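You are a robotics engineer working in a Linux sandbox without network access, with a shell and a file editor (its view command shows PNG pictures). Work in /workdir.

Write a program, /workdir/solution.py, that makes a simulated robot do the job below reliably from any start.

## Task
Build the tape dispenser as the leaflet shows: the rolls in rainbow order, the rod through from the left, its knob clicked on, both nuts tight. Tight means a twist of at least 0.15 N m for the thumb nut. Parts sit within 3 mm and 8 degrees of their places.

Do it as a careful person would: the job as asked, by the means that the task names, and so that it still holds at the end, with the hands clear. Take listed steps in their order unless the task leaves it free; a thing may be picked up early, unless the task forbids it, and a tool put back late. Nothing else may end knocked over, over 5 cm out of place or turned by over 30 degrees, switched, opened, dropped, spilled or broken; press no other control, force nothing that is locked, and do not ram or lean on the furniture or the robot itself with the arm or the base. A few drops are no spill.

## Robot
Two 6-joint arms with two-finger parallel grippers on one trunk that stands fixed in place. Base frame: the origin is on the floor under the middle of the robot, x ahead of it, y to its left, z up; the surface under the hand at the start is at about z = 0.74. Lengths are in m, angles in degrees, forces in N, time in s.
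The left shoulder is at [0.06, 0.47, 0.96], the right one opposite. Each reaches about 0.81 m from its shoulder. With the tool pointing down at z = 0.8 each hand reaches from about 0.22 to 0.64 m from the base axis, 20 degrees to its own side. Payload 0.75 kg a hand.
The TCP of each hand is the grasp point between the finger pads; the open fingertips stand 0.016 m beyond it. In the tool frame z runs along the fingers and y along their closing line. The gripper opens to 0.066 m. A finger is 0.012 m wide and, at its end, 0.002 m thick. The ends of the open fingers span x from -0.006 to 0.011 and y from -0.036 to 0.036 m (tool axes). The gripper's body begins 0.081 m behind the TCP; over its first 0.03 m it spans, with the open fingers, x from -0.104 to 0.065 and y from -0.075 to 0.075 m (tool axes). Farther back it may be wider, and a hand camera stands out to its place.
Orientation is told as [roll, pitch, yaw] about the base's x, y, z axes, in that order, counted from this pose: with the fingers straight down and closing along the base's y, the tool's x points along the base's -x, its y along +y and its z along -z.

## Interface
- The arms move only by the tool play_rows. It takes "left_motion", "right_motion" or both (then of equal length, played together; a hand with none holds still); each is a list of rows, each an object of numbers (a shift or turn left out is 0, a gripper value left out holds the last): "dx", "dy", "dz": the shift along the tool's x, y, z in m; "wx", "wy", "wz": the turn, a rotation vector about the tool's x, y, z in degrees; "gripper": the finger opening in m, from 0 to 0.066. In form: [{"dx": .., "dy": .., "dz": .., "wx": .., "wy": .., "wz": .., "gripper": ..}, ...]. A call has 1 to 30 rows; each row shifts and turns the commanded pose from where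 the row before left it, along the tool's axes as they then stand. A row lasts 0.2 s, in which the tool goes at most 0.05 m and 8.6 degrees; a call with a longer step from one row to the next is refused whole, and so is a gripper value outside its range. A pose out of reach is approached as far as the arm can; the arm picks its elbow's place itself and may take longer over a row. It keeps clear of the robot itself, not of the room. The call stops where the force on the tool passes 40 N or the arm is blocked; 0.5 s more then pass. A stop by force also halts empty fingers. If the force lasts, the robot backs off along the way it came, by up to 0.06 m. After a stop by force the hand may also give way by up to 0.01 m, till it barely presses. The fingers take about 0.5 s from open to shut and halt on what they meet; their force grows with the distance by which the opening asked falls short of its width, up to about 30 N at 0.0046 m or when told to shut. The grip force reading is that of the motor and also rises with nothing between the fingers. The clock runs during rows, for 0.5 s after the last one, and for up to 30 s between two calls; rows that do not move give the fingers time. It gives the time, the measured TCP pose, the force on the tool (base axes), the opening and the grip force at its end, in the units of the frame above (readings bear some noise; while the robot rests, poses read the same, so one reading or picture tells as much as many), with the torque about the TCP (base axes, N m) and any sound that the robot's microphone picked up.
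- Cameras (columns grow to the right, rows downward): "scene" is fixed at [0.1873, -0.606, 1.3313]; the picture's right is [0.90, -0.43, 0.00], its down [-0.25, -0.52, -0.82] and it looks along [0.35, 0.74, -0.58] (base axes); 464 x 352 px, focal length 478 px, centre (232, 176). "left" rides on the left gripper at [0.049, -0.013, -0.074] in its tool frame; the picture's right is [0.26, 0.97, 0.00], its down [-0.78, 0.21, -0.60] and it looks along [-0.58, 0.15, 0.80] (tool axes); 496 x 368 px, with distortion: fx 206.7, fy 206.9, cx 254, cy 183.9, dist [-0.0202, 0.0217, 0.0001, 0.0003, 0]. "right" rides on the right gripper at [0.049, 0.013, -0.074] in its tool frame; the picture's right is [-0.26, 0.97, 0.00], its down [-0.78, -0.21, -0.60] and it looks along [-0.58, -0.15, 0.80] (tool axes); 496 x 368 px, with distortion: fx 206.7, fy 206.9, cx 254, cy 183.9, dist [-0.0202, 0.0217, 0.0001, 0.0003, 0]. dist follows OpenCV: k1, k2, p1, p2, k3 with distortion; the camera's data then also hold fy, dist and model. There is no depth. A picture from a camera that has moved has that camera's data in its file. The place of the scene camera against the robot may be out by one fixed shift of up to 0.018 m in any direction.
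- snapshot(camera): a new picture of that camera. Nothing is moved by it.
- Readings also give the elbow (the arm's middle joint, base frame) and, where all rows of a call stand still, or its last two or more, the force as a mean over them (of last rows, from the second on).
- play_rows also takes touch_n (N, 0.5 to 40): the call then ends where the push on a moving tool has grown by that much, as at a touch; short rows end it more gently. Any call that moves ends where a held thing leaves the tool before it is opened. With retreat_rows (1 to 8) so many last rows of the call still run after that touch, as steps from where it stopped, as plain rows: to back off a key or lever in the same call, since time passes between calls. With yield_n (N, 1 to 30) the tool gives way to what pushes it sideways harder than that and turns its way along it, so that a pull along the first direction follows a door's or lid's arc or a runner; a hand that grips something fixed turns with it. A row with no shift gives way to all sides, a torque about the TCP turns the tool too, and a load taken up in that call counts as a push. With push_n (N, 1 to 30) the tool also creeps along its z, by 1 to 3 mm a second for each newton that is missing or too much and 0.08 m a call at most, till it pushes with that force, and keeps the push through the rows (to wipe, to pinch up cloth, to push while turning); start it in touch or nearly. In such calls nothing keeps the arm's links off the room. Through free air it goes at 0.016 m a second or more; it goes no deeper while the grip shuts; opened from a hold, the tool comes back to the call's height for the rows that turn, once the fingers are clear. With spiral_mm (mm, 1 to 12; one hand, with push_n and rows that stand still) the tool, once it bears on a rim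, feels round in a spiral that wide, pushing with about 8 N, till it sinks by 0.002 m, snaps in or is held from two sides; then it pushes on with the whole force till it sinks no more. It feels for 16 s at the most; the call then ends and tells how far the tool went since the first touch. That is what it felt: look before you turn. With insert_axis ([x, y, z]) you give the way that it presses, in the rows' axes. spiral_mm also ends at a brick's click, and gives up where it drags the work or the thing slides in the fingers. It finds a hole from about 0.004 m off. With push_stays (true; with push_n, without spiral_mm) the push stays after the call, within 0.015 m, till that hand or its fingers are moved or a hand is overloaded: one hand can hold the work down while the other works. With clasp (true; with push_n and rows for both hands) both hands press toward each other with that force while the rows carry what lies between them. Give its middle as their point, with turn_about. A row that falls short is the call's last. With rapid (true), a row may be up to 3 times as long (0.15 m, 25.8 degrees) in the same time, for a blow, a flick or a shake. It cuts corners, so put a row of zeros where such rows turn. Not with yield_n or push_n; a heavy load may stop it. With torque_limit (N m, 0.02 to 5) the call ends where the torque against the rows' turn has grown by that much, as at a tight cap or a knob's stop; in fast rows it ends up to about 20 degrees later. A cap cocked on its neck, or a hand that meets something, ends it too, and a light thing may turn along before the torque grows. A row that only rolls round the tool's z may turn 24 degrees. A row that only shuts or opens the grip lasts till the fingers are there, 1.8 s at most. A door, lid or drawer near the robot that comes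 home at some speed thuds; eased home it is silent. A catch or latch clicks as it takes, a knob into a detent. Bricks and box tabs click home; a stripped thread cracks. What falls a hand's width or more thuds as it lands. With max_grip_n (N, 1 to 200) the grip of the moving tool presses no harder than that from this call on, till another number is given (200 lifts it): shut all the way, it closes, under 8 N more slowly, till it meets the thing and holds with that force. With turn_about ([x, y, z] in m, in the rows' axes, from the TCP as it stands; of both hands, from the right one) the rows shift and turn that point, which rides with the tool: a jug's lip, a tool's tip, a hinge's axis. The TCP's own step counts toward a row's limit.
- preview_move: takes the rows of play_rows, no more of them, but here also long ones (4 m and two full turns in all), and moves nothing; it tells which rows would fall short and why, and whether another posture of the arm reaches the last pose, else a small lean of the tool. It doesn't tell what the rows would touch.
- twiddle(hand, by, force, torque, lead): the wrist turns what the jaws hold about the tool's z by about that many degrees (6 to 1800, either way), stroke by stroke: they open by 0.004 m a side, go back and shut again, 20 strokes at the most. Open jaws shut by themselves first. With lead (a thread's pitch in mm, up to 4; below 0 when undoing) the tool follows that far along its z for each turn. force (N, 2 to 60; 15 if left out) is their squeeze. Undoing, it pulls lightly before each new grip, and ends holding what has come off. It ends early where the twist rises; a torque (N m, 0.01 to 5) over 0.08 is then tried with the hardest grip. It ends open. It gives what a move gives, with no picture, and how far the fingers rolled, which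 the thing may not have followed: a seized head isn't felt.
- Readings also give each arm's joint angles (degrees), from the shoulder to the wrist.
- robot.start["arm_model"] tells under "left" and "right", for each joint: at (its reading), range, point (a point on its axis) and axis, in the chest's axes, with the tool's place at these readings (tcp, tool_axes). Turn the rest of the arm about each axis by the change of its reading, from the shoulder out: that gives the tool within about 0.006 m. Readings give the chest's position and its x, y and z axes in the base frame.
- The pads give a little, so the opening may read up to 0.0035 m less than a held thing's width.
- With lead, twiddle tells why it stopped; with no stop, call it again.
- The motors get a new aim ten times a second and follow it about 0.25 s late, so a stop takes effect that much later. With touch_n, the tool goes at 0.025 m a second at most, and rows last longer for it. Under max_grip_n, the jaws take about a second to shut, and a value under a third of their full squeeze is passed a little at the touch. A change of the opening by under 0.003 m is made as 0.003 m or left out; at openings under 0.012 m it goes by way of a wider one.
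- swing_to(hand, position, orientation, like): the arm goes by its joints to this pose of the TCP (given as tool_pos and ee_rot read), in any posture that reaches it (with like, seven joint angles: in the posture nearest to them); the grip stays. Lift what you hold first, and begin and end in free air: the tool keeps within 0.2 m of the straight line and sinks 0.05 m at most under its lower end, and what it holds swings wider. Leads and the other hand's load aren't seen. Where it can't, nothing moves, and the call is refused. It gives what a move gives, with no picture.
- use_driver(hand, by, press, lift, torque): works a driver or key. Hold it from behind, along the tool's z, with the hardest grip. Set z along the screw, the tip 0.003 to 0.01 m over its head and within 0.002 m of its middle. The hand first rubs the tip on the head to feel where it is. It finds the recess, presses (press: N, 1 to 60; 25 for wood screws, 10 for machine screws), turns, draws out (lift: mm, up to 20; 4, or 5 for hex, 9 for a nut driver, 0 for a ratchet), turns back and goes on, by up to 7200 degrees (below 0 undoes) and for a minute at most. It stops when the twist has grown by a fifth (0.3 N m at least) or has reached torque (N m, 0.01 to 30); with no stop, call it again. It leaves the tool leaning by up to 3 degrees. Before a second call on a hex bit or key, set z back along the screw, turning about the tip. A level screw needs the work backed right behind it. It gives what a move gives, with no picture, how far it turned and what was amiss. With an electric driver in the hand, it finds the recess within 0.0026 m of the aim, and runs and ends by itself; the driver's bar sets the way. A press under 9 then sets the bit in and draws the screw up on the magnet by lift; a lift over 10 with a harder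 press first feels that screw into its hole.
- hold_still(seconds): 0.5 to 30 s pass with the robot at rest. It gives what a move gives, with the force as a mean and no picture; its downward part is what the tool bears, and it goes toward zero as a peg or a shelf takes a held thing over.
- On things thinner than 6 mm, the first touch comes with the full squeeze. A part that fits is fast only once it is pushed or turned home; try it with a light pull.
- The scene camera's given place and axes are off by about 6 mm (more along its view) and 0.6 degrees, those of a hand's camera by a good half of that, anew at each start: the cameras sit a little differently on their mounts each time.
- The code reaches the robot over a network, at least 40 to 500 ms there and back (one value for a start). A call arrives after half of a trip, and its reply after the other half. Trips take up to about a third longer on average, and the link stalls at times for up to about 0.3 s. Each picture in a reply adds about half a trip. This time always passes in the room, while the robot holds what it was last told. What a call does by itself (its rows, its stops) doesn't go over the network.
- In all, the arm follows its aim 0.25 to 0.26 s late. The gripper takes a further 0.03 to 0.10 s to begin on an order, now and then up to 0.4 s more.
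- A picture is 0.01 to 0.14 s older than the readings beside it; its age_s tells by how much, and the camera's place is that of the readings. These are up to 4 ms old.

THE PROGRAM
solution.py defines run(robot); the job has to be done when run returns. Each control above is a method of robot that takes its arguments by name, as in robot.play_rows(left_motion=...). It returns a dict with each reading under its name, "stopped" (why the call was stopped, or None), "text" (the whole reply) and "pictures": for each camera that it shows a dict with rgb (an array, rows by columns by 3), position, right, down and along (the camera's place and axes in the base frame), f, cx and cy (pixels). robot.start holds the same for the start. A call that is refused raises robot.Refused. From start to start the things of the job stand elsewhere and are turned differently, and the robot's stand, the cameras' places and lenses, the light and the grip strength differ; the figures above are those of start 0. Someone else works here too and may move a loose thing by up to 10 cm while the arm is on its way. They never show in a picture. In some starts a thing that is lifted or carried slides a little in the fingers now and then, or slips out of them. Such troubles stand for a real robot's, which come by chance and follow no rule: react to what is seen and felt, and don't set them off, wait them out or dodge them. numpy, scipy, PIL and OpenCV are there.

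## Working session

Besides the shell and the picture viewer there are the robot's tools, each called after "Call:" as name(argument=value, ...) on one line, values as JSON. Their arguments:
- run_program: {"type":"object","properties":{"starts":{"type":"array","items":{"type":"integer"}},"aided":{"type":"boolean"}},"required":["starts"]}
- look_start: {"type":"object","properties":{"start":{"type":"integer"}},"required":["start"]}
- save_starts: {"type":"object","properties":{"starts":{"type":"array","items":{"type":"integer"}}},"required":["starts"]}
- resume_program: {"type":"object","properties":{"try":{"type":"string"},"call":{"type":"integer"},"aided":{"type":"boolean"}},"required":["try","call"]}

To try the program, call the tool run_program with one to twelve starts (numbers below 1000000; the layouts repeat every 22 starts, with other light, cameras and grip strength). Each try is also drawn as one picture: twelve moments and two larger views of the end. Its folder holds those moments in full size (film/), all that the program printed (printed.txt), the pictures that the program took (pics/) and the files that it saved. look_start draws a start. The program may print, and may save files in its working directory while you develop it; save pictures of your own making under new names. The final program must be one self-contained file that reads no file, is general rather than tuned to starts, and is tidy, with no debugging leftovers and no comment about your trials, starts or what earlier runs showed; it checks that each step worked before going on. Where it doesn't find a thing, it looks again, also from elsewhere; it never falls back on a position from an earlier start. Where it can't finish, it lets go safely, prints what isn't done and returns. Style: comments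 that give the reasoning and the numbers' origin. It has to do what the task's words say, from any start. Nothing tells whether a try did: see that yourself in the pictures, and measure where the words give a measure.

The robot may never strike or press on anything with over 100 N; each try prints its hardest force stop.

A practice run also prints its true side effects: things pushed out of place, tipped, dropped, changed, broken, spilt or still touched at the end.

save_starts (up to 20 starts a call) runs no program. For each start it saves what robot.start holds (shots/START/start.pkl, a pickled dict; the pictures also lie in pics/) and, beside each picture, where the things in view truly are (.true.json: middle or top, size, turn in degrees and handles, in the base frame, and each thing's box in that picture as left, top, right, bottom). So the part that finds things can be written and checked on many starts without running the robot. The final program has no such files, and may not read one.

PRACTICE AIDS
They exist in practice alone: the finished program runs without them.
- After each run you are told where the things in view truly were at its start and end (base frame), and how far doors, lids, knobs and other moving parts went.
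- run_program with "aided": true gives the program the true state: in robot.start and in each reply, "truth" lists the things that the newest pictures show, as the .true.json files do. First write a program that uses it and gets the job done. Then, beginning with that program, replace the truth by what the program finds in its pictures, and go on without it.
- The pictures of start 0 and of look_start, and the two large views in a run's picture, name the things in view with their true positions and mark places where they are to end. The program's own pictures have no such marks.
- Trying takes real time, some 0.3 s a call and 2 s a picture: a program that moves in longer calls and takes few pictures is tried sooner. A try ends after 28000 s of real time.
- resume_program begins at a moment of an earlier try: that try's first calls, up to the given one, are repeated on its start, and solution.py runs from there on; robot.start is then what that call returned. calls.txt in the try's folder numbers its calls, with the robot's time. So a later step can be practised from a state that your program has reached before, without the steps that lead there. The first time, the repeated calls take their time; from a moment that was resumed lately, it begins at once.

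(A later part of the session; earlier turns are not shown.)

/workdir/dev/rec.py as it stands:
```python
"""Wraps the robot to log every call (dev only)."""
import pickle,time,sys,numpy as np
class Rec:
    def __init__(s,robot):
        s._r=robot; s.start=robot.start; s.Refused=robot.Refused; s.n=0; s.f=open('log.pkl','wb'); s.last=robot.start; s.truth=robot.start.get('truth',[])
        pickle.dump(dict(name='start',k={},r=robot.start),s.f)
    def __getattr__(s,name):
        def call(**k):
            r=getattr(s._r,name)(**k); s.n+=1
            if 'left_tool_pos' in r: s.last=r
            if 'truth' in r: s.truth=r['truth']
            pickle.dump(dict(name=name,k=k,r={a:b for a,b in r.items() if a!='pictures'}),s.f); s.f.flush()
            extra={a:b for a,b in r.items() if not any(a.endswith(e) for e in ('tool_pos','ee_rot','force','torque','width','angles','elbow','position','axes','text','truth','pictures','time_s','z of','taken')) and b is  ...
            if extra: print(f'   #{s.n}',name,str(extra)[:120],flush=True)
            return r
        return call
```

```bash
cd /workdir && cat src/40_plan.py src/50_motion.py
```

```text
# ---------------------------------------------------------------------------- planning

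# The joints' ranges, less a margin. A straighter elbow reads its own friction as a force stop,
# and near a straight wrist the two rolling joints would have to race.
LOWEST = np.array([-60, -70, 38, -150, 10, -168])
HIGHEST = np.array([120, 67.5, 165, 150, 121, 168])
STEEPEST = 58.0  # the hand's body meets the table if the tool leans farther
PLAY = 9 * MM    # the jaws open this much wider than what they are to take
DETOUR = 5.0     # the cost of putting a thing down on the way to take it anew


def gaps(solids, obstacles, enough):
    """Least distance, up to enough, from each of a stack of placings of some solids to the obstacles."""
    least = np.full(len(solids[0][1]), enough)
    others = [(hull, inv(pose), carry(pose, hull.centre[None])[0]) for shape, pose in obstacles for hull in shape.hulls]
    for shape, poses in solids:
        for hull in shape.hulls:
            centres = carry(poses, hull.centre[None])
            apart = norm(centres - np.reshape([each[2] for each in others], (-1, 3))) - [each[0].radius for each in others]
            for k in np.flatnonzero(apart.min(0) < hull.radius + enough):
                other, back, _ = others[k]
                near = np.flatnonzero((apart[:, k] < hull.radius + least) & (least > 0))
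                near = near[other.parted(hull, back @ poses[near]) < least[near]]
                near = near[hull.parted(other, inv(back @ poses[near])) < least[near]]
                if len(near):
                    least[near] = np.minimum(least[near], other.gap(hull, back @ poses[near]))
    return least


def tilt_of(tools):
    return np.degrees(np.arccos(np.clip(-tools[..., 2, 2], -1, 1)))


def stretch_cost(shoulder, elbow):
    cost = (np.maximum(72 - elbow, 0) / 20) ** 2 + (np.maximum(50 - elbow, 0) / 5) ** 2
    return np.where((elbow < LOWEST[2]) | (shoulder > HIGHEST[1]), UNABLE, cost)


def posture_cost(joints):
    wrist = (np.maximum(30 - joints[..., 4], 0) / 15) ** 2 + (joints[..., 3] / 110) ** 2 + (joints[..., 5] / 250) ** 2
    outside = ((joints < LOWEST) | (joints > HIGHEST)).any(-1)
    return stretch_cost(joints[..., 1], joints[..., 2]) + wrist + UNABLE * outside


def lean_cost(tools):
    # Jaws that do not close level press the thing on its support, and the lower finger soon meets that.
    return (tilt_of(tools) / 55) ** 2 + (tools[..., 2, 1] / 0.45) ** 2


def holds(kind, pose):
    """All tool poses from above that hold a thing lying so, with the number of each one's grasp and a cost for leaning."""
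    tools = combine(pose, SYMMETRY[kind], GRASPS[kind].poses)
    rows = np.flatnonzero((tilt_of(tools) < STEEPEST) & (np.abs(tools[:, 2, 1]) < 0.6))
    return tools[rows], rows % len(GRASPS[kind].poses), lean_cost(tools[rows])


def released(kind, seat):
    """Where a thing is let go: plates slide the last bit, which leaves the fingers room beside the rolls."""
    return mm(z=4 if kind in PLATES else 0.5) @ seat.pose


def least_by(numbers, costs, count):
    """The least cost (last axis) for each number below count."""
    return np.stack([costs[..., numbers == k].min(-1, initial=UNABLE) for k in range(count)], -1)


class Planner:
    """Chooses grasps, ways and places to look from. It moves nothing."""

    def __init__(self, world):
        self.world = world
        self.arms = world.arms

    def other(self, arm):
        return self.arms[arm is self.arms[0]]

    def standing(self, but=()):
        """Solids of the things that no hand holds, but for some and what rides on them."""
        return [(thing.shape, thing.pose) for thing in self.world.things
                if not {thing, thing.parent} & {*but, *self.arms}]

    def room(self, arm, joints, width, but=(), rival=(), loaded=False):
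        """The room around a hand for each row of joints, in mm as they count for a finger, up to 10.

        The hand's body swings farther and is known less well, so it needs more. The robot itself
        keeps its arms apart, so the rival's solids need the most.
        """
        solids, obstacles = arm.solids(joints, width), self.standing(but) + [(BEAM, EYE)]
        fine = solids[:2] + [(thing.shape, solids[2][1] @ thing.local)
                             for thing in self.world.things if loaded and thing.parent is arm]
        rooms = [gaps(fine, obstacles, 10 * MM), gaps(solids[2:], obstacles, 25 * MM) / 2.5]
        if rival:
            rooms.append((gaps(fine + solids[2:], rival, 45 * MM) - 15 * MM) / 3)
        for group, floor, share in ((fine, TABLE - 6 * MM, 1), (solids[2:], TABLE, 0.4)):
            points = np.hstack([carry(poses, hull.points[::3]) for shape, poses in group for hull in shape.hulls])
            rooms.append((points[..., 2].min(1) - floor) * share)
            # The clutter's heights are upper bounds, so reaching into them is costly but not ruled out.
            above = (points[..., 2] - self.world.clutter.height(points)).min(1)
            rooms.append(np.interp(above, (-0.04, 0, 0.012), (1.2 * MM, 4 * MM, 10 * MM)))
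        return np.min(rooms, 0) / MM

    def price(self, arm, tools, widths, costs=0.0, **around):
        """The cost of putting the tool in each pose with its fingers so wide."""
        joints = arm.joints_for(tools)
        costs = costs + posture_cost(joints)
        able = np.flatnonzero(costs < UNABLE)
        if len(able):
            room = self.room(arm, joints[able], np.broadcast_to(widths, costs.shape)[able], **around)
            costs[able] += np.where(room < 0.3, UNABLE, (np.maximum(6 - room, 0) / 2.2) ** 2)
        return costs

    def handling(self, arm, thing, pose, play, wanted=None, rival=()):
        """For each grasp: the cost of the best tool pose on a thing lying so, and that pose. play is the opening to spare."""
        grasps = GRASPS[thing.kind]
        tools, numbers, costs = holds(thing.kind, pose)
        if wanted is not None:
            costs[~wanted[numbers]] = UNABLE
        costs = self.price(arm, tools, grasps.widths[numbers] + play, costs, but=[thing], rival=rival)
        best = np.tile(EYE, (len(grasps.poses), 1, 1))
        for row in np.argsort(-costs):
            best[numbers[row]] = tools[row]
        return least_by(numbers, costs, len(grasps.poses)), best

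    def rough(self, arm, kind, local, carriers):
        """The same from reach alone, for a thing that rides on each of a stack of level carriers."""
        tools, numbers, costs = holds(kind, local)
        wrists = carry(inv(arm.root) @ carriers, tools[:, :3, 3] - HAND * tools[:, :3, 2])
        costs = costs + stretch_cost(*arm.reach(wrists)[1:])
        # How far the low parts of the hand reach back toward the beam depends on the carrier's heading alone.
        hand = np.hstack([carry(tools, np.vstack([hull.corners for hull in arm.palm.hulls])),
                          carry(tools, mm(0, (-40, 40), -45)[:, :3, 3])])
        headings, which = np.unique(carriers[:, 0, :3], axis=0, return_inverse=True)
        back = np.where(hand[..., 2:] + carriers[0, 2, 3] < BEAM_Z * MM, hand @ headings.T, np.inf).min(1).T[which]
        costs = costs + UNABLE * (carriers[:, :1, 3] + back < (BEAM_X + 10) * MM)
        return least_by(numbers, costs, len(GRASPS[kind].poses))

    def takes(self, thing):
        """For each arm, the cost and the tool pose of each grasp. After mishaps, chance brings other grasps to the fore."""
        takes = {arm: self.handling(arm, thing, thing.pose, PLAY) for arm in self.arms}
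        return {arm: (costs + self.world.random.uniform(0, 2 * max(thing.mishaps - 1, 0), len(costs)), tools)
                for arm, (costs, tools) in takes.items()}

    def puts(self, thing, seat):
        """For each arm that may fill a seat on the base, the cost of doing so with each grasp."""
        puts = {}
        for arm in self.arms:
            puts[arm] = self.handling(arm, thing, released(thing.kind, seat), PLAY / 3)[0] + GRASPS[thing.kind].costs
            if thing.kind == "rod":
                puts[arm] += self.handling(arm, thing, seat.pose @ mm(RUN_UP["rod"]), 0)[0]
            if thing.kind == "knob":  # the other hand has to back the rod
                rod = self.world.all("rod")[0]
                puts[arm] += (self.handling(self.other(arm), rod, rod.pose, PLAY)[0] + GRASPS["rod"].costs).min()
        return puts

    def pairing(self, things, seats):
        """Which of some like parts goes to which seat next.

        The hardest pair comes first, while there are still free seats in which to hand it over.
        """
        takes, puts = [self.takes(thing) for thing in things], [self.puts(things[0], seat) for seat in seats]
        costs = np.array([[min(min((take[arm][0] + put[arm]).min() for arm in put),
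                               2 * DETOUR + min(take[arm][0].min() for arm in put) + min(each.min() for each in put.values()))
                           for put in puts] for take in takes])
        row, column = max(zip(*linear_sum_assignment(costs)), key=lambda pair: costs[pair] * (costs[pair] < UNABLE))
        return things[row], seats[column]

    def transfer(self, thing, seat):
        """The next carry of a thing toward its seat.

        Returns the whole cost, the arm, the tool's pose on the thing, its width there, and where to put it.
        """
        grasps, takes, puts = GRASPS[thing.kind], self.takes(thing), self.puts(thing, seat)

        def cheapest(onward, place):
            arm = min(onward, key=lambda arm: (takes[arm][0] + onward[arm]).min())
            costs = takes[arm][0] + onward[arm]
            return costs.min(), arm, takes[arm][1][costs.argmin()], grasps.widths[costs.argmin()], place

        best = cheapest(puts, seat)
        if best[0] < min(take[0].min() for take in takes.values()) + min(put.min() for put in puts.values()) + DETOUR + 1:
            return best
        places, guesses = self.stopovers(thing), []
        for place in places:
            there = {arm: self.rough(arm, thing.kind, place.pose, EYE[None])[0] for arm in self.arms}
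            guesses.append(min((takes[arm][0] + there[arm]).min() for arm in takes)
                           + min((there[arm] + puts[arm]).min() for arm in puts) + DETOUR)
        for k in np.argsort(guesses)[:12]:
            if guesses[k] < min(best[0] - 1, UNABLE):
                pose = places[k].pose
                later = min((self.handling(arm, thing, pose, PLAY, puts[arm] < UNABLE)[0] + puts[arm]).min() for arm in puts)
                first = {arm: self.handling(arm, thing, pose, PLAY / 3, takes[arm][0] < UNABLE)[0] + later + DETOUR
                         for arm in takes}
                best = min(best, cheapest(first, places[k]), key=lambda option: option[0])
        return best

    def setting(self, thing, places):
        """The cheapest of some places for a thing as it is held: the cost, the place, and the turn of its symmetry."""
        arm, turns = thing.parent, combine(SYMMETRY[thing.kind])
        tools = combine([released(thing.kind, place) for place in places], inv(thing.local @ turns))
        costs = self.price(arm, tools, arm.width + PLAY / 3, lean_cost(tools), but=[thing])
        return costs.min(), places[costs.argmin() // len(turns)], turns[costs.argmin() % len(turns)]

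    def stopovers(self, thing):
        """Where a thing can wait for another grasp: plates and rolls in free seats, all but plates on the mat."""
        seats = free_seats(self.world, thing.kind) if thing.kind in PLATES + ["roll"] else []
        if thing.kind in PLATES:
            return seats
        rests = RESTS[thing.kind][:1 if thing.kind == "roll" else None]
        poses = self.free_spots(thing, rests, np.arange(0, 360, 360 if thing.kind == "roll" else 20))
        return seats + [Seat(None, pose) for pose in self.world.random.permutation(poses)[:400]]

    def free_spots(self, thing, rests, yaws, margin=0.025):
        """Poses for a thing on the bare mat, with a margin to everything else."""
        x, y = np.mgrid[0.24:0.62:0.03, -0.3:0.3:0.03].reshape(2, -1)
        poses = combine(shift(np.c_[x, y, 0 * x + TABLE]), turn(Z, yaws), rests)
        outline = np.vstack([hull.points[::4] for hull in thing.shape.hulls[:2]])
        poses = poses[self.world.clutter.distance(carry(poses, outline)).min(1) > margin]
        return poses[gaps([(thing.shape, poses)], self.standing([thing]), margin) >= margin] if len(poses) else poses

    def route(self, arm, goal):
        """Joints along a way to the goal that keeps clear of everything, as low as it can be; or None."""
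        rival = self.other(arm).solids(self.other(arm).joints, self.other(arm).width)
        ends, best = np.array([arm.joints, arm.joints_for(goal)]), (np.inf, None)
        for height in (0, 0.09, 0.13, 0.18, 0.24, 0.32):
            over = np.array([arm.pose, goal])
            over[:, 2, 3] = np.maximum(over[:, 2, 3], TABLE + height)
            turning = np.clip(arm.joints_for(over), np.minimum(LOWEST, ends), np.maximum(HIGHEST, ends))
            stops = [ends[0], *turning, ends[1]]
            path = np.vstack([np.linspace(a, b, int(np.abs((b - a) / (1, 1, 1, 3, 3, 5)).max()) + 2)
                              for a, b in zip(stops, stops[1:])])
            room = self.room(arm, path, arm.width, rival=rival, loaded=True)
            places = arm.pose_at(path)[:, :3, 3]
            # Near a tight start or goal the way may be as tight as they are.
            need = np.min([room[end] - 1 + norm(places - places[end]) / MM / 8 for end in (0, -1)], 0)
            lack = (np.minimum(need, 9.5) - room).max()
            if lack <= 0:
                return path
            if lack < best[0] and room.min() > min(room[0], room[-1], 4) - 1:
                best = lack, path
        return best[1]

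    def viewpoints(self, arm, targets, rival, distance=0.15, unlike=()):
        """Tool poses, best first, from which a hand's camera sees the target points.

        They keep clear of the rival's solids, and differ in direction from the given sight lines.
        """
        centre = targets.mean(0)
        ahead = np.degrees(np.arctan2(*(centre - arm.shoulder)[1::-1]))
        tools = combine(shift(centre), turn(Z, ahead + np.array([-35, 0, 35])), turn(Y, (0, -25, -50)), TOOL_DOWN,
                        turn(Z, np.arange(0, 360, 30)))
        # This sight line passes just beyond the open fingertips, where they hide nothing.
        sight = arm.mount[:3, :3] @ unit(Z - 0.25 * Y)
        reaches = distance * np.array([1, 1.3, 1.8])
        tools = combine(tools, shift(-arm.mount[:3, 3] - np.outer(reaches, sight)))
        joints, eyes = arm.joints_for(tools), (tools @ arm.mount)[:, :3, 3]
        costs = 3 * np.log(norm(eyes - centre) / distance) + np.abs(joints - arm.joints).sum(1) / 400
        for line in unlike:
            costs += 3 * np.maximum(unit(centre - eyes) @ line, 0) ** 4
        near = [thing for thing in self.world.things if norm(thing.pose[:3, 3] - centre) < 12 * MM]
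        for target in targets:
            hidden = np.zeros(len(tools), bool)
            for shape, pose in [*rival, *self.standing(near), (BEAM, EYE)]:
                for hull in shape.hulls:
                    hidden |= hull.blocks(carry(inv(pose), target[None])[0], carry(inv(pose), eyes), -1 * MM)
            costs += hidden * 6 / len(targets)
        first = np.argsort(costs + posture_cost(joints))[:120]
        costs = self.price(arm, tools[first], WIDE, costs[first], rival=rival)
        order = np.argsort(costs)
        return tools[first[order[costs[order] < 12]]]
# ---------------------------------------------------------------------------- motion

# A joint that is made to move at all stops about this far from where it should.
SCATTER = np.array([0.04, 0.2, 0.12, 0.07, 0.08, 0.1])
BLOCKED = 18.0  # N upward; friction alone reads half of this
EMPTY = 0.3 * MM  # shut jaws read less than this
STIFFNESS = np.array([2.2, 3.0, 3.5, 1.7, 1.7, 0.5])  # N m for each degree that a command leads its joint
LONGEST_ROW = spread(48, 8.4)[[0, 3]]


class Rig:
    """Moves the arms to where they are really meant to be, in spite of their friction and sag."""

    def __init__(self, robot):
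        self.robot = robot
        self.world = World(robot.start)
        self.arms = self.world.arms

    def call(self, name, **arguments):
        reply = getattr(self.robot, name)(**arguments)
        for arm in self.arms:
            arm.update(reply)
        return reply

    def swing(self, arm, joints):
        """Go by the robot's own planner. Rows count from the commanded pose, which is known from here on."""
        command = arm.forward(joints + arm.lag(joints)[0])
        turned = Rotation.from_matrix((command @ TOOL_DOWN)[:3, :3]).as_euler("xyz", degrees=True)
        with suppress(self.robot.Refused):
            reply = self.call("swing_to", hand=arm.name, position=command[:3, 3].tolist(), orientation=turned.tolist(),
                              like=np.insert(joints, 2, 0).tolist())
            arm.command, arm.in_step = command, not reply["stopped"]

    def snapshot(self, arm):
        picture = Picture(self.robot.snapshot(camera=arm.name)["pictures"][arm.name], arm, self.arms)
        trace_picture(self, picture)
        return picture

    def play(self, commands, width=None, **options):
        """Send joint commands, one a row, to one arm or both."""
        count = max(len(joints) for joints in commands.values())
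        poses = np.stack([np.r_[[arm.command], arm.forward(joints[np.minimum(np.arange(count), len(joints) - 1)])]
                          for arm, joints in commands.items()], 1)
        steps = []
        for moves in inv(poses[:-1]) @ poses[1:]:
            parts = int(max((norm(twist_of(move).reshape(2, 3)) / LONGEST_ROW).max() for move in moves)) + 1
            stops = np.stack([blend(EYE, move, np.linspace(0, 1, parts + 1)) for move in moves], 1)
            steps.extend(inv(stops[:-1]) @ stops[1:])
        for first in range(0, len(steps), 30):
            motions = {}
            for k, arm in enumerate(commands):
                rows = motions[arm.name + "_motion"] = []
                for step in steps[first:first + 30]:
                    numbers = (twist_of(step[k]) / spread(1000, 1)).round(8).tolist()
                    rows.append(dict(zip(("dx", "dy", "dz", "wx", "wy", "wz"), numbers)))
                    arm.command = arm.command @ step[k]
                if width is not None:
                    rows[0]["gripper"] = float(width)
            reply = self.call("play_rows", **motions, **options)
            if reply["stopped"] or "out of reach" in reply["text"]:
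                for arm in commands:
                    arm.command, arm.in_step = arm.forward(arm.joints + arm.lag(arm.joints)[0]), False
                break
        for arm in self.arms:
            thing = self.world.load(arm)
            if thing and arm.width < EMPTY:
                self.world.forget(thing)
                raise Trouble(f"the {thing.name} has left the fingers")
        return reply

    def lead(self, arm, path):
        """Commands that make the joints follow a path: each is pulled ahead the way it has to go."""
        sag, friction = arm.lag(arm.joints)
        pull = np.clip((arm.inverse(arm.command) - arm.joints - sag) / friction, -0.5, 0.5)
        commands, passed = [], arm.joints
        for joints in path:
            going = np.abs(joints - passed) > 0.015
            pull = np.where(going, np.sign(joints - passed), pull)
            passed = np.where(going, joints, passed)
            sag, friction = arm.lag(joints)
            commands.append(joints + sag + pull * friction)
        return np.array(commands)

    def follow(self, arm, path, free=False, **options):
        """Follow joints that are a row apart. What a move through free air falls short trims the sag."""
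        before = arm.joints
        reply = self.play({arm: self.lead(arm, path)}, **options)
        if free and arm.in_step:
            arm.trim = arm.trim + 0.12 * np.clip(path[-1] - arm.joints, -0.4, 0.4) * (np.abs(path[-1] - before) > 0.5)
        return reply

    def pace(self, arm, path, speed):
        """Joints a row apart along a dense path, at up to this speed (mm a second) and easing out."""
        poses = arm.forward(path)
        lengths = np.maximum(norm(np.diff(poses[:, :3, 3], axis=0)) / MM, 4.5 * angle_between(poses[:-1], poses[1:]))
        lengths = np.r_[0, np.cumsum(lengths + 1e-6)]
        shares = np.linspace(0, 1, int(1.25 * lengths[-1] / (0.2 * speed)) + 3)[1:]
        marks = lengths[-1] * np.r_[0.6 * shares + 0.4 * np.sin(shares * np.pi / 2) ** 2, 1]
        return np.stack([np.interp(marks, lengths, joint) for joint in path.T], -1)

    def go(self, arm, path, speed, **options):
        return self.follow(arm, self.pace(arm, path, speed), **options)

    def glide(self, arm, stops, speed, **options):
        """Go straight to a tool pose, or from each of a stack of them to the next."""
        stops = [arm.pose, *np.reshape(stops, (-1, 4, 4))]
        poses = np.vstack([blend(a, b, np.linspace(0, 1, 30)) for a, b in zip(stops, stops[1:])])
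        return self.go(arm, arm.joints_for(poses), speed, **options)

    def press(self, forces, poses=None):
        """Let hands bear on what they hold with these forces; they are to stay where they are, or in the given poses."""
        commands = {}
        for arm, force in forces.items():
            joints = arm.joints_for(poses[arm]) if poses else arm.joints
            sag, friction = arm.lag(joints)
            lead = arm.levers(joints, TIPS) @ force / STIFFNESS
            commands[arm] = np.linspace(arm.inverse(arm.command), joints + sag + lead + np.clip(lead, -friction, friction), 5)[1:]
        return self.play(commands)

    def grip(self, arm, width, **options):
        return self.call("play_rows", **{arm.name + "_motion": [{"gripper": float(width)}]}, **options)

    def settle(self, arm, goal, frame, limits, rounds=4):
        """Bring a frame that rides on the tool within limits (a twist in its axes) of where the goal puts it.

        Each joint that is moved adds its scatter, so only those are moved that pay their way.
        """
        choices = np.array(list(itertools.product((0, 1), repeat=6)))[1:]
        for _ in range(rounds):
            back = inv(arm.pose @ frame)
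            miss = twist_of(back @ goal @ frame) / limits
            if np.abs(miss).max() < 1:
                return True
            if arm.force[2] > BLOCKED:
                break
            slopes = np.array([twist_of(back @ pose @ frame) for pose in arm.pose_at(arm.joints + 0.01 * np.eye(6))])
            slopes = slopes.T / 0.01 / limits[:, None] * choices[:, None]
            steps = np.linalg.pinv(slopes) @ miss
            expected = norm(dot(slopes, steps[:, None]) - miss) ** 2 + ((slopes * SCATTER) ** 2).sum((1, 2))
            self.follow(arm, arm.joints + np.outer((0.5, 1, 1), steps[expected.argmin()]))
        return False
```

```bash
cd /workdir && cat src/45_find.py src/47_station.py; cat solution.py; cat dev/drive.py
```

```text
# ---------------------------------------------------------------------------- finding things

# The air over the table, in cells of 4 mm at some heights (mm).
CELL = 4 * MM
GRID = np.moveaxis(np.mgrid[0.16:0.84:CELL, -0.52:0.52:CELL], 0, -1)
LEVELS = np.array([2, 6, 10, 15, 21, 28, 36, 46, 58, 72, 86, 100])
LEVEL_OF = np.abs(np.arange(101)[:, None] - LEVELS).argmin(1)
HUES = np.exp(1j * np.radians([0, 27, 55, 130, 215, 275]))  # of the rainbow's colours


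def cell_of(points):
    cells = np.clip((points[..., :2] - GRID[0, 0]) / CELL + 0.5, 0, np.subtract(GRID.shape[:2], 1)).astype(np.int32)
    return cells[..., 0], cells[..., 1]


def disc(radius):
    return cv2.getStructuringElement(cv2.MORPH_ELLIPSE, (2 * radius + 1,) * 2)


def middle(tints):
    return complex(np.median(np.real(tints)), np.median(np.imag(tints)))


def tops_of(things):
    """The height (mm) of these things over each cell."""
    tops = np.zeros(GRID.shape[:2], np.float32)
    for thing in things:
        for hull in [] if isinstance(thing.parent, Arm) else thing.shape.hulls:
            corners = carry(thing.pose, hull.corners)
            outline = cv2.convexHull(np.stack(cell_of(corners)[::-1], -1))
            tops = np.maximum(tops, cv2.fillConvexPoly(0 * tops, outline, (corners[:, 2].max() - TABLE) / MM))
    return tops


def mismatch(shape, poses, pictures, samples, cap):
    """For each pose: how far its edges lie from like edges in the pictures, as a share of the cap (pixels)."""
    rows = np.unique(np.linspace(0, len(shape.edges) - 1, samples).astype(int))
    # A pose that is hardly seen must not win, so each starts with a few poor samples.
    total, count = np.full(len(poses), 0.3 * len(rows)), np.full(len(poses), 0.4 * len(rows))
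    for picture in pictures:
        between = inv(picture.pose) @ poses
        shown = np.flatnonzero(picture.inside(picture.pixels(between[:, :3, 3]), -10))
        for near in np.array_split(shown, len(shown) // 1500 + 1):
            turned = np.swapaxes(between[near, :3, :3], 1, 2)
            places, tangents, seen = shape.facing(-dot(turned, between[near, None, :3, 3]), rows)
            places, tangents = carry(between[near], places), tangents @ turned
            along = tangents[..., :2] * places[..., 2:] - places[..., :2] * tangents[..., 2:]
            bins = np.rint(np.arctan2(along[..., 0], -along[..., 1]) / np.pi * EDGE_BINS).astype(int) % EDGE_BINS
            distance = picture.edge_distance[(bins, *picture.index(picture.pixels(places)))]
            seen &= distance < 255
            total[near] += (np.minimum(distance / (4 * cap), 1) * seen).sum(1)
            count[near] += seen.sum(1)
    return total / count


def apart(kind, poses, pose):
    """How far (m) each of the poses leaves a thing's corners from where one pose has them, its symmetry aside."""
    corners = np.vstack([hull.corners for hull in SHAPES[kind].hulls])
    return KDTree(carry(pose, corners)).query(carry(poses, corners[::3]))[0].max(-1)


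def convincing(thing):
    """The share of edge samples that a true pose finds at least; a wrong one finds about half by chance.

    A rack is found before its load, which hides many of its edges.
    """
    return 0.52 if thing.kind in CARRIERS[1:] else 0.7


class Clutter:
    """How high the things that are not part of the kit stand, at the most."""

    def __init__(self, heights):
        self.heights = heights.astype(np.float32)
        self.distances = cv2.distanceTransform((heights == 0).astype(np.uint8), cv2.DIST_L2, 3) * CELL

    def height(self, points):
        heights = self.heights[cell_of(points)]
        return np.where(heights > 0, TABLE + heights * MM, 0)

    def distance(self, points):
        return self.distances[cell_of(points)]


class Search:
    """Finds things anywhere in a set of pictures that were taken while nothing moved."""

    def __init__(self, world, pictures):
        self.world, self.pictures = world, pictures
        self.seen = self.full = None

    def mat_tint(self, arm):
        """The commonest colour that a camera sees on the middle of the table."""
        if arm not in self.world.mat:
            spots = np.insert(GRID[30:110:4, 65:195:4].reshape(-1, 2), 2, TABLE, 1)
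            tints = np.concatenate([np.where(picture.hidden, np.nan, picture.tints())[picture.index(picture.project(spots))]
                                    for picture in self.pictures if picture.arm is arm])
            tints = tints[~np.isnan(tints)]
            self.world.mat[arm] = max(tints[::len(tints) // 200 + 1], key=lambda tint: (np.abs(tints - tint) < 0.09).sum())
        return self.world.mat[arm]

    def background(self, picture):
        """Mask of the bare mat, and of the bare wood of the base and the racks."""
        tints, bright = picture.tints(), picture.rgb.mean(2)
        relative = tints / self.mat_tint(picture.arm)
        mask = (np.abs(relative.real - 1.12) < 0.58) & (np.abs(relative.imag) < 0.22)
        parts = picture.cover([(thing.shape, thing.pose_in(picture)) for thing in self.world.things if thing.kind not in CARRIERS], 1)
        for carrier in self.world.all(*CARRIERS):
            bare = picture.cover([(carrier.shape, carrier.pose)], 0) & ~parts & ~picture.hidden
            if bare.any():
                mask |= bare & (np.abs(tints - middle(tints[bare])) < 0.16) & (bright > 0.55 * np.median(bright[bare]))
        return mask

    def carve(self):
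        """A cell is empty if the background shows through it; full is the belief, from 0 to 1, that it is not."""
        seen, empty = np.zeros((2, len(LEVELS), *GRID.shape[:2]), np.float32)
        for picture in self.pictures:
            told = ~picture.hidden & (picture.rgb[..., 2] < 250)
            background = self.background(picture) & told
            for k, level in enumerate(LEVELS):
                index = picture.index(picture.project(np.insert(GRID, 2, TABLE + level * MM, 2)))
                seen[k] += told[index]
                empty[k] += background[index]
        self.seen = seen[0] >= 2
        self.full = np.clip(1 - 2.5 * empty / (seen + 0.1), 0, 1)
        self.full[:2] = self.full[:3].max(0)  # the sides of metal parts mirror the mat

    def clutter(self):
        """What fills cells and is no known thing."""
        heights = np.r_[0, LEVELS + 4][np.cumprod(self.full > 0.6, 0).sum(0)].astype(np.float32)
        heights[(cv2.dilate(tops_of(self.world.things), disc(2)) > 0) | (heights < 8)] = 0
        # Specks are dropped; gaps are closed where a spot of the mat's colour has carved into something.
        return Clutter(cv2.morphologyEx(cv2.morphologyEx(heights, cv2.MORPH_OPEN, disc(3)), cv2.MORPH_CLOSE, disc(4)))

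    def guesses(self, kind, turns, count, piled, near):
        """The likeliest poses for a thing that lies, turned in one of the given ways, on the table or piled on known things."""
        tops = tops_of(self.world.things)
        unknown = self.full * (LEVELS[:, None, None] > cv2.dilate(tops, disc(1)))
        # Leaflets and other mats are wider than any thing of the kit; only near a lost thing are they searched.
        allowed = cv2.morphologyEx(unknown[0], cv2.MORPH_OPEN, disc(19 if kind in CARRIERS else 9)) < 0.5
        if near is not None:
            allowed = (allowed | piled) & (norm(GRID - near[:2]) < 0.14)
        wanted = self.seen & allowed & (cv2.morphologyEx(unknown[:8 if piled else 2].max(0), cv2.MORPH_CLOSE, disc(5)) > 0.3)
        stride = 2 if kind in LONG else 1
        cells = np.argwhere(wanted[::stride, ::stride]) * stride
        tops, unknown = np.pad(cv2.erode(tops, disc(1)) * piled, 40), np.pad(unknown * allowed, ((0,), (40,), (40,)))
        strides, shape = np.array([tops.shape[1], 1]), SHAPES[kind]
        some = self.world.random.permutation(len(shape.inset(0)))[:40]
        places, layers, best = ((cells + 40) @ strides)[:, None], np.array([shape.inset(by)[some] for by in (0, 3, -8)]), []
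        for turned in turns:
            points = carry(turned, layers)
            under, inside, outside = places + (np.rint(points[..., :2] / CELL).astype(int) @ strides)[:, None]
            rise = (tops.take(under) - points[0, :, 2] / MM).max(1)
            levels = tops.size * LEVEL_OF.take((rise[:, None] + points[1:, None, :, 2] / MM).astype(int), mode="clip")
            score = (2 * unknown.take(inside + levels[0]) - unknown.take(outside + levels[1])).mean(1)
            keep = np.argsort(-score)[:10 * count // len(turns)]
            best.append((score[keep], shift(np.c_[GRID[tuple(cells[keep].T)], TABLE + rise[keep] * MM]) @ turned))
        scores, poses = (np.concatenate(each) for each in zip(*best))
        # No single spot may take up all guesses: each further one there counts a little less.
        spots = np.rint(poses[:, :2, 3] / 0.03) @ (100, 1)
        order = np.lexsort((-scores, spots))
        scores[order] -= 5 * (np.arange(len(order)) - np.searchsorted(spots[order], spots[order])) / count
        return poses[np.argsort(-scores)[:count]]

    def refine(self, kind, poses, doubt, others):
        """The few poses, unlike each other and inside none of the others, that fit best after a random walk downhill."""
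        shape = SHAPES[kind]

        def fittest(poses, costs, count):
            poses, chosen = poses[np.argsort(costs)[:30 * count]], []
            for other in others:
                cores = carry(inv(other.pose) @ poses, shape.inset(6)[::3])
                poses = poses[np.min([hull.distance(cores).min(1) for hull in other.shape.hulls], 0) > -1 * MM]
            while len(poses) and len(chosen) < count:
                chosen.append(poses[0])
                poses = poses[apart(kind, poses, poses[0]) > 7 * MM]
            return np.reshape(chosen, (-1, 4, 4))

        poses = fittest(poses, mismatch(shape, poses, self.pictures, 30, 7), 12)
        for size in np.geomspace(0.9, 0.2, 8):
            steps = self.world.random.normal(size=(len(poses), 24, 6)) @ doubt.T * size
            steps[:, 0] = 0
            tried = poses[:, None] @ screw(steps)
            costs = mismatch(shape, tried.reshape(-1, 4, 4), self.pictures, 80, 2 + 3 * size).reshape(-1, 24)
            poses, costs = tried[np.arange(len(poses)), costs.argmin(1)], costs.min(1)
        return fittest(poses, costs, 3)

    def views_of(self, pose, count):
        """The pictures that show a place largest."""
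        spots = carry(pose, np.outer((-0.02, 0, 0.02), X))
        return sorted(self.pictures, key=lambda picture: norm(picture.pose[:3, 3] - spots[1])
                      + picture.hidden[picture.index(picture.project(spots))].mean())[:count]

    def accept(self, thing, poses, doubt, parent=None, better=0.0, samples=None):
        """Take the pose whose edges the pictures bear out best, if they do so well enough."""
        world, saved, best = self.world, self.world.save(), (max(better, convincing(thing)), None)
        for pose in poses:
            pictures = self.views_of(pose, 20 if thing.kind in CARRIERS else 8)
            world.set(thing, pose, doubt, parent)
            share, count = world.adjust(pictures, [thing])[thing]
            trace_try(thing, pose, share, count)
            if count >= (samples or len(thing.shape.edges)) and share > best[0]:
                best = share, world.save()
            world.restore(saved, pictures)
        world.restore(best[1] or saved, self.pictures)
        return best[1] is not None

    def find(self, thing, near=None):
        """Look in the free seats first, then for the thing lying plainly, then for it leaning on something."""
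        world, kind = self.world, thing.kind
        seats = free_seats(world, kind)
        if seats:
            costs = mismatch(thing.shape, np.array([seat.pose for seat in seats]), self.pictures, 200, 4)
            if any(self.accept(thing, [seats[k].pose], ANYHOW / 2, seats[k].carrier) for k in np.argsort(costs)[:2]):
                return True
        doubt = ON_TABLE if kind in CARRIERS else ANYHOW
        return any(self.accept(thing, self.refine(kind, self.guesses(kind, *way, near), doubt, world.things), doubt)
                   for way in ((turns_of(kind), 1000, False), (turns_of(kind, world.random), 12000, True)))

    def track(self, thing):
        """Follow a thing that may have moved a little. False if it is not there, None if it is out of sight."""
        world, saved, pose, doubt = self.world, self.world.save(), thing.pose, play_of(thing)
        world.loosen(thing, doubt)
        share, count = world.adjust(self.views_of(pose, 10), [thing], 6)[thing]
        trace_track(self, thing, pose, share, count)
        if count >= 12 and share < convincing(thing) + 0.1:
            poses = self.refine(thing.kind, pose @ screw(world.random.normal(size=(1500, 6)) @ doubt.T * 4), doubt, [])
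            if self.accept(thing, poses, doubt, thing.parent, share + 0.04, 0.7 * count):
                trace_track(self, thing, pose, 9, 0)
                return True
        if count < 12 or share < convincing(thing) - 0.1:
            world.restore(saved, self.pictures)
            return None if count < 12 else False
        return True

    def take_stock(self):
        """Check each known thing and search for the others: the carriers first, as their bare wood shows up the parts."""
        world, arms_before = self.world, self.world.covariance[:36, :36].copy()
        for group in (world.kit[:len(CARRIERS)], world.kit[len(CARRIERS):]):
            for thing in group:
                if thing in world.things and thing.parent not in world.arms and self.track(thing) is False:
                    world.forget(thing)
            self.carve()
            for near in (False, True):
                for thing in group:
                    if thing not in world.things and not (near and thing.local is EYE):
                        self.find(thing, thing.pose[:3, 3] if near else None)
        # The search has used each picture many times over, so the estimate is made once more from its old doubts.
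        for thing in world.things:
            world.set(thing, thing.pose, play_of(thing), thing.parent)
        world.covariance = block_diag(arms_before, *(world.covariance[thing.columns, thing.columns] for thing in world.kit))
        world.adjust(self.pictures, world.things, 3)
        world.clutter = self.clutter()
        rolls = world.all("roll")
        hues = np.array([HUES[roll.number] if roll.parent in world.arms else self.hue_of(roll) for roll in rolls])
        for k, number in zip(*linear_sum_assignment(np.abs(hues[:, None] - HUES) ** 2)):
            rolls[k].number, rolls[k].name = number, RAINBOW[number] + " roll"

    def hue_of(self, roll):
        """The hue of a roll's tape, as a complex number of size 1."""
        normals = turn(X, SPINS)[:, :3, 2] @ roll.pose[:3, :3].T
        spots, tints = roll.pose[:3, 3] + 21 * MM * normals, []
        for picture in self.views_of(roll.pose, 10):
            index = picture.index(picture.project(spots))
            facing = (dot(normals, unit(picture.pose[:3, 3] - spots)) > 0.3) & (normals[:, 2] > normals[:, 2].max() - 0.4)
            tints.extend(picture.tints()[index][facing & ~picture.hidden[index]])
        return np.exp(1j * np.angle(middle(tints))) if tints else 0


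def turns_of(kind, random=None):
    """A thing's plain ways to lie, at every yaw; with a random source, leaning ones."""
    turns = combine(turn(Z, np.arange(0, 360, 4 if kind in LONG else 10)), RESTS[kind])
    turns[:, :3, 3] = 0
    if random and kind not in CARRIERS:
        leans = random.normal(size=(700, 6)) * spread(0, (8, 8, 2) if kind in LONG else (25, 25, 5))
        return screw(leans) @ turns[random.integers(len(turns), size=len(leans))]
    chosen = []
    while len(turns):
        chosen.append(turns[0])
        turns = turns[angle_between(turns[:, None], combine(turns[0], SYMMETRY[kind])).min(1) > 1]
    return np.array(chosen)
# ---------------------------------------------------------------------------- where to build

class Station:
    """Chooses where the base is to stand, and the way to slide it there.

    The rod needs 0.2 m of free run before one end and the knob a hand at the other, so the base
    can seldom stay as it lies. Its poses are a grid of 10 mm and 10 degrees through the present one.
    """

    STEP = np.array([0.01, 0.01, 10])

    def __init__(self, planner):
        self.planner, self.world, self.arms = planner, planner.world, planner.arms
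        self.base = self.world.all("base")[0]
        pose = self.base.pose
        here = np.r_[pose[:2, 3], np.degrees(np.arctan2(pose[1, 0], pose[0, 0]))]
        low, high = (np.rint((np.r_[corner, here[2]] - here) / self.STEP).astype(int) for corner in ((0.24, -0.3), (0.54, 0.16)))
        low, high = np.minimum(low, (0, 0, -24)), np.maximum(high, (0, 0, 24))
        self.numbers = np.arange(np.prod(high - low + 1), dtype=np.int32).reshape(high - low + 1)
        self.places = here + (np.indices(self.numbers.shape).reshape(3, -1).T + low) * self.STEP
        self.start = self.numbers[tuple(-low)]
        others = Clutter(tops_of([thing for thing in self.world.things if self.base not in (thing, thing.parent)]))
        outline = np.unique(self.base.shape.hulls[0].points * (1, 1, 0), axis=0)
        self.room, self.margin = np.zeros((2, len(self.places)))
        for part in np.array_split(self.numbers.ravel(), 40):
            points = carry(self.poses(self.places[part]), outline)
            self.room[part], self.margin[part] = (each.distance(points).min(1) / MM for each in (others, self.world.clutter))
            self.room[part] = np.minimum(self.room[part], points[..., 0].min(1) / MM - BEAM_X + 15)

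    @staticmethod
    def poses(places):
        return shift(np.insert(places[:, :2], 2, TABLE, 1)) @ turn(Z, places[:, 2])

    def ways(self):
        """The cost of sliding the base to each pose, and the pose that comes before it on the way."""
        toll = 1 + (np.maximum(22 - self.room, 0) / 5) ** 2 + (np.maximum(12 - self.margin, 0) / 4) ** 2
        toll[self.room < min(self.room[self.start], 7)] = UNABLE
        for part in np.array_split(np.flatnonzero(toll < UNABLE), 8):
            toll[part] += np.min([self.planner.rough(arm, "base", EYE, self.poses(self.places[part])).min(1) for arm in self.arms], 0)
        links = []
        for step in list(itertools.product((-1, 0, 1), repeat=3))[:13]:
            a, b = (self.numbers[tuple(slice(k * side > 0, -1 if k * side < 0 else None) for k in step)].ravel() for side in (1, -1))
            free = toll[a] + toll[b] < UNABLE
            links.append(((toll[a] + toll[b])[free] / 2 * norm(np.array(step) * (1, 1, 1.5)), a[free], b[free]))
        costs, a, b = (np.concatenate(each) for each in zip(*links))
        return csgraph.dijkstra(csr_matrix((costs, (a, b)), (len(toll),) * 2), False, self.start, True)

    @cached_property
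    def takes(self):
        """The cost of each grasp on each part as it lies now."""
        return {(arm, thing): np.minimum(self.planner.handling(arm, thing, thing.pose, PLAY)[0], 30)
                for arm in self.arms for thing in self.world.things if thing.kind not in CARRIERS}

    def effort(self, bases):
        """A rough cost of all the work with the base in each of these poses."""
        world, planner, takes = self.world, self.planner, self.takes

        def puts(kind, local):
            return {arm: planner.rough(arm, kind, local, bases) + GRASPS[kind].costs for arm in self.arms}

        def fitting(thing, put, detour=DETOUR + 2):
            take = min(takes[arm, thing].min() for arm in self.arms)
            return np.min([np.minimum((takes[arm, thing] + put[arm]).min(1), take + detour + put[arm].min(1)) for arm in put], 0)

        def handover(put):
            return sum(each.min(-1) for each in put.values())

        total = sum(fitting(roll, puts("roll", SEATS["roll", "base"][roll.number])) for roll in world.all("roll"))
        total += sum(fitting(bar, puts("bar", SEATS["bar", "base"][0])) for bar in world.all("bar"))
        for kind in PLATES:
            plates = sorted(world.all(kind), key=lambda plate: plate.pose[1, 3])
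            slots = [puts(kind, local) for local in SEATS[kind, "base"]]
            shared = min((sum(takes[arm, plate].min() for arm in self.arms) for plate in plates), default=UNABLE)
            detour = DETOUR + np.minimum(shared, np.min([handover(slot) for slot in slots], 0))
            total += np.min([sum(fitting(*pair, detour) for pair in zip(plates[::way], slots)) for way in (1, -1)], 0)
        # The rod and the knob are pressed together between the two hands.
        home, out = (puts("rod", SEATS["rod", "base"][0] @ mm(x)) for x in (0, RUN_UP["rod"]))
        knob = puts("knob", SEATS["knob", "base"][0])
        total += np.min([fitting(world.all("rod")[0], {first: 2 * home[first] + out[first]})
                         + fitting(world.all("knob")[0], {second: 2 * knob[second]})
                         for first, second in itertools.permutations(self.arms)], 0)
        for wrists in np.swapaxes(carry(bases, SEATS["nut", "base"][:, :3, 3] + (HAND + FINGERTIP * MM) * Z), 0, 1):
            total += 3 * np.min([stretch_cost(*arm.reach(carry(inv(arm.root), wrists))[1:]) for arm in self.arms], 0)
        # The rod passes over the racks, which are empty by then.
        heights = np.maximum(tops_of(world.all("rest", "bar", "knob")), world.clutter.heights)
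        run = carry(bases, mm(np.r_[-310:-100:15, 100:150:15], AXIS_Y)[:, :3, 3])
        return total + (np.maximum(40 - Clutter(heights * (heights > 18)).distance(run).min(1) / MM, 0) / 5) ** 2

    def best_way(self, goal=None):
        """Poses along the way to the best place, or to the given one."""
        costs, before = self.ways()
        able = np.flatnonzero(np.isfinite(costs))
        if goal is None:
            able = able[(self.room[able] > 10) & (self.margin[able] > 4)]
            able = np.r_[self.start, self.world.random.permutation(able)[:6000]]
            effort = np.concatenate([self.effort(self.poses(self.places[part])) for part in np.array_split(able, len(able) // 800 + 1)])
            scores = effort + costs[able] / 50 + (np.maximum(25 - self.room[able], 0) / 8) ** 2 + DETOUR * (able != self.start)
            trace("station", self.places[able[scores.argmin()]], "effort", effort[scores.argmin()], "way", costs[able[scores.argmin()]])
        else:
            poses = self.poses(self.places[able])
            scores = norm(poses[:, :3, 3] - goal[:3, 3]) / MM + angle_between(poses, goal) + costs[able] / 1000
        way = [able[scores.argmin()]]
        while way[0] != self.start:
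            way.insert(0, before[way[0]])
        return self.poses(gaussian_filter1d(np.repeat(self.places[[way[0], *way, way[-1]]], 3, 0), 3, 0, mode="nearest"))
import sys; sys.path.insert(0,'/workdir/dev')
from drive import *
@guard
def run(robot):
    job=begin(robot)
    job.build(); save(job,'done')
"""Dev driver: saves the job at each step and resumes from such a state."""
import lib
from lib import *
from rec import Rec
import traceback,resource
class Enough(Exception): pass
def save(job,tag=''):
    if lib.SEEN: trace('   stock',' | '.join(lib.SEEN)); lib.SEEN.clear()
    if os.path.exists('/workdir/tmp/limit') and tag!='error':
        job.tr=getattr(job,'tr',0)+(tag=='trouble')
    R=job.robot; job.robot=None; pickle.dump(job,open(f'state{R.n:04d}.pkl','wb')); job.robot=R
    trace('== STATE',tag,'t=%.0f cpu=%.0f mem=%d'%(R.last['time_s'],time.process_time(),resource.getrusage(0).ru_maxrss//1000))
    if tag=='trouble' and job.tr>=int(open('/workdir/tmp/limit').read()): raise Enough
lib.trace_state=save
def begin(robot,resume=None):
    """resume: {start:(run,call)}"""
    sys.stdout=open('out.txt','w',buffering=1); R=Rec(robot); s=int(os.getcwd().split('start')[1].split('_')[0])
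    if robot.start['time_s']>0:
        run,n=resume[s]; job=pickle.load(open(glob.glob(f'/workdir/runs/{run:03d}_start{s}*/state{n:04d}.pkl')[0],'rb')); job.robot=R; R.n=n
        lib.JOB=job; job.tr=0
        for a in job.arms:
            q=a.joints; a.update(robot.start); trace('resumed',a.name,f1(a.joints-q))
    else:
        job=lib.JOB=Job(R)
    job.s=s
    return job
def guard(f):
    def run(robot):
        try: f(robot)
        except Enough: pass
        except Exception: traceback.print_exc(-3,file=sys.stdout); save(lib.JOB,'error')
    return run
```

```bash
cd /workdir && cat p; W=230 ./p 11 700 753
```

```text
#!/bin/bash
# p start from to: lines of the latest run's log
d=$(ls -d /workdir/runs/${R:-*}_start$1 | tail -1); grep -v ' stock ' $d/out.txt | sed 's/  */ /g' | awk -v a=$2 -v b=$3 '{if (match($0,/#[0-9]+/)) n=substr($0,RSTART+1,RLENGTH-1)+0; if (n>=a && n<=b) print}' | cut -c1-${W:-150}
#702 see lr base 0.87/190 d0.1,0.0 | rod 0.93/68 d0.6,0.6
#706 feed 0 aim [0.0 0.0 0.0] start [0.9 -0.6 0.4]
#709 see lr base 0.88/200 d0.1,0.0 | rod 0.89/37 d0.8,0.6
#709 gone [11.8 -1.2 1.2] [-9.3 15.9 3.7]
#715 see lr base 0.84/216 d0.2,0.1 | rod 1.00/29 d0.8,0.2 | green r 1.00/26 d0.3,0.5 | yellow 0.95/41 d0.6,1.7
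#715 rests rod [-0.2 -0.7 -0.4 0.0 0.0 0.2]
#715 == STATE t=1541 cpu=70 mem=231
#715 fetch knob right 4.4 lean 17 to base [95.0 24.0 33.0]
#717 see r roll ra 0.94/188 d0.8,0.4 | knob 0.80/30 d0.2,0.1
#723 grip knob [-1.0 0.1 -0.6 -0.1 0.7 0.0] width 21.0 of 22
#729 see lr base 0.83/149 d0.4,0.0 | knob 0.87/45 d0.6,0.1
#731 see l base 0.87/151 d0.4,0.1 | rod 0.80/30 d1.0,0.2
#735 grip rod [-0.2 0.7 -0.4 -0.3 0.0 -0.2] width 20.4 of 22
#737 see r base 0.71/24 d1.5,0.2 | knob 0.86/22 d0.6,0.2
#741 feed 0 aim [0.0 0.0 0.0] start [0.8 -0.6 -0.3]
#742 gone [-6.7 -0.4 -1.6] [-10.4 -12.2 3.8]
#742 knob in True
#743 squeeze 3 [101.3 1.5 -4.3] [1.0 1.0 -2.4] [-3.1 0.0 0.6] [-8.6 -3.3 -2.6] [2.1 -0.4 1.2]
#744 squeeze 6 [99.1 0.7 -5.6] [14.3 -8.0 -1.8] [-3.6 1.3 1.5] [-19.3 -8.4 -1.9] [3.7 1.2 3.1]
 #745 play_rows {'heard': 'snap'}
#745 squeeze 9 [97.3 0.5 -6.7] [22.2 -8.2 1.0] [-4.2 2.4 2.4] [-19.4 -1.3 2.4] [4.8 3.1 4.1]
#746 squeeze 12 [92.6 -0.0 -9.3] [22.9 -3.2 -0.2] [-6.1 3.0 2.6] [-22.8 -1.3 2.3] [7.3 3.5 5.1]
#747 squeeze 15 [85.2 1.2 -10.6] [23.0 -0.8 1.7] [-9.0 2.3 3.1] [-26.2 -1.4 2.2] [11.6 1.5 5.9]
 #748 play_rows {'stopped': 'stopped in row 4 (left hand): the force on the tool passed its limit at 40 N (the readings are from after t
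#748 squeeze 18 [78.2 -0.0 -13.0] [2.0 -2.0 0.1] [-11.3 1.3 3.6] [5.0 4.0 0.8] [16.2 1.5 7.8]
#753 LOW base 0.46/147 [-0.5 0.7 -0.0 -0.0 -0.0 0.0]
#753 LOW rod 0.57/30 [-0.7 -0.0 -0.1 0.0 -0.6 0.0]
Looking again: the rod is not seen where it was expected
#753 == STATE trouble t=1621 cpu=72 mem=231
```

```bash
cd /workdir && W=230 ./p 12 585 640
```

```text
#585 see r roll ra 0.98/154 d0.8,0.0 | knob 0.84/32 d0.5,0.7
#596 grip knob [-0.3 0.4 0.2 -0.9 0.1 -0.3] width 20.9 of 22
#601 see lr base 0.90/162 d0.8,0.2 | knob 0.65/43 d0.6,1.5
#603 see l base 0.80/163 d0.5,0.2 | rod 0.80/30 d0.3,0.4
#612 grip rod [0.5 0.8 1.1 0.4 0.5 -0.0] width 20.4 of 22
#614 see r base 0.93/81 d0.9,0.1 | knob 0.62/21 d0.2,0.9 | knob 9.00/0 d5.3,5.3
#618 feed 0 aim [0.0 0.0 0.0] start [-1.7 0.5 0.7]
#619 gone [-7.8 1.6 0.0] [-8.3 -5.5 5.3]
#619 knob in True
#620 squeeze 3 [101.6 1.2 -5.2] [-0.3 1.1 -4.5] [-1.1 -0.2 0.3] [-0.2 1.4 -4.0] [3.2 -1.5 1.5]
#621 squeeze 6 [95.4 1.0 -6.0] [10.2 -2.6 0.9] [-4.7 0.9 2.3] [-17.5 -9.0 -1.9] [5.6 -0.7 4.0]
 #622 play_rows {'heard': 'snap'}
#622 squeeze 9 [93.9 0.5 -7.1] [19.0 -6.8 3.8] [-5.1 2.1 2.8] [-23.8 -7.1 2.0] [6.7 2.2 5.9]
#623 squeeze 12 [93.2 -0.1 -8.1] [25.2 -5.2 5.5] [-5.1 2.5 2.6] [-30.9 -7.6 6.0] [7.4 3.5 6.2]
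#624 squeeze 15 [88.6 0.4 -10.6] [25.0 4.2 5.3] [-7.0 3.9 2.9] [-29.9 -5.3 6.3] [9.6 4.4 7.0]
#625 squeeze 18 [79.5 -1.1 -12.9] [25.9 2.9 4.9] [-11.0 2.5 3.0] [-38.2 -7.8 6.8] [14.4 3.9 7.9]
 #626 play_rows {'stopped': 'stopped in row 2 (left hand): the force on the tool passed its limit at 40 N (the readings are from after t
#626 squeeze 21 [78.3 -1.0 -13.3] [-0.0 -2.1 1.1] [-11.0 2.4 2.9] [7.1 5.7 1.7] [15.5 3.8 7.9]
#631 LOW base 0.47/143 [1.5 1.5 -0.0 0.0 -0.0 -0.5]
#631 LOW rod 0.30/30 [0.0 0.3 0.1 -0.0 0.0 -1.0]
Looking again: the rod is not seen where it was expected
#631 == STATE trouble t=1187 cpu=56 mem=229
```

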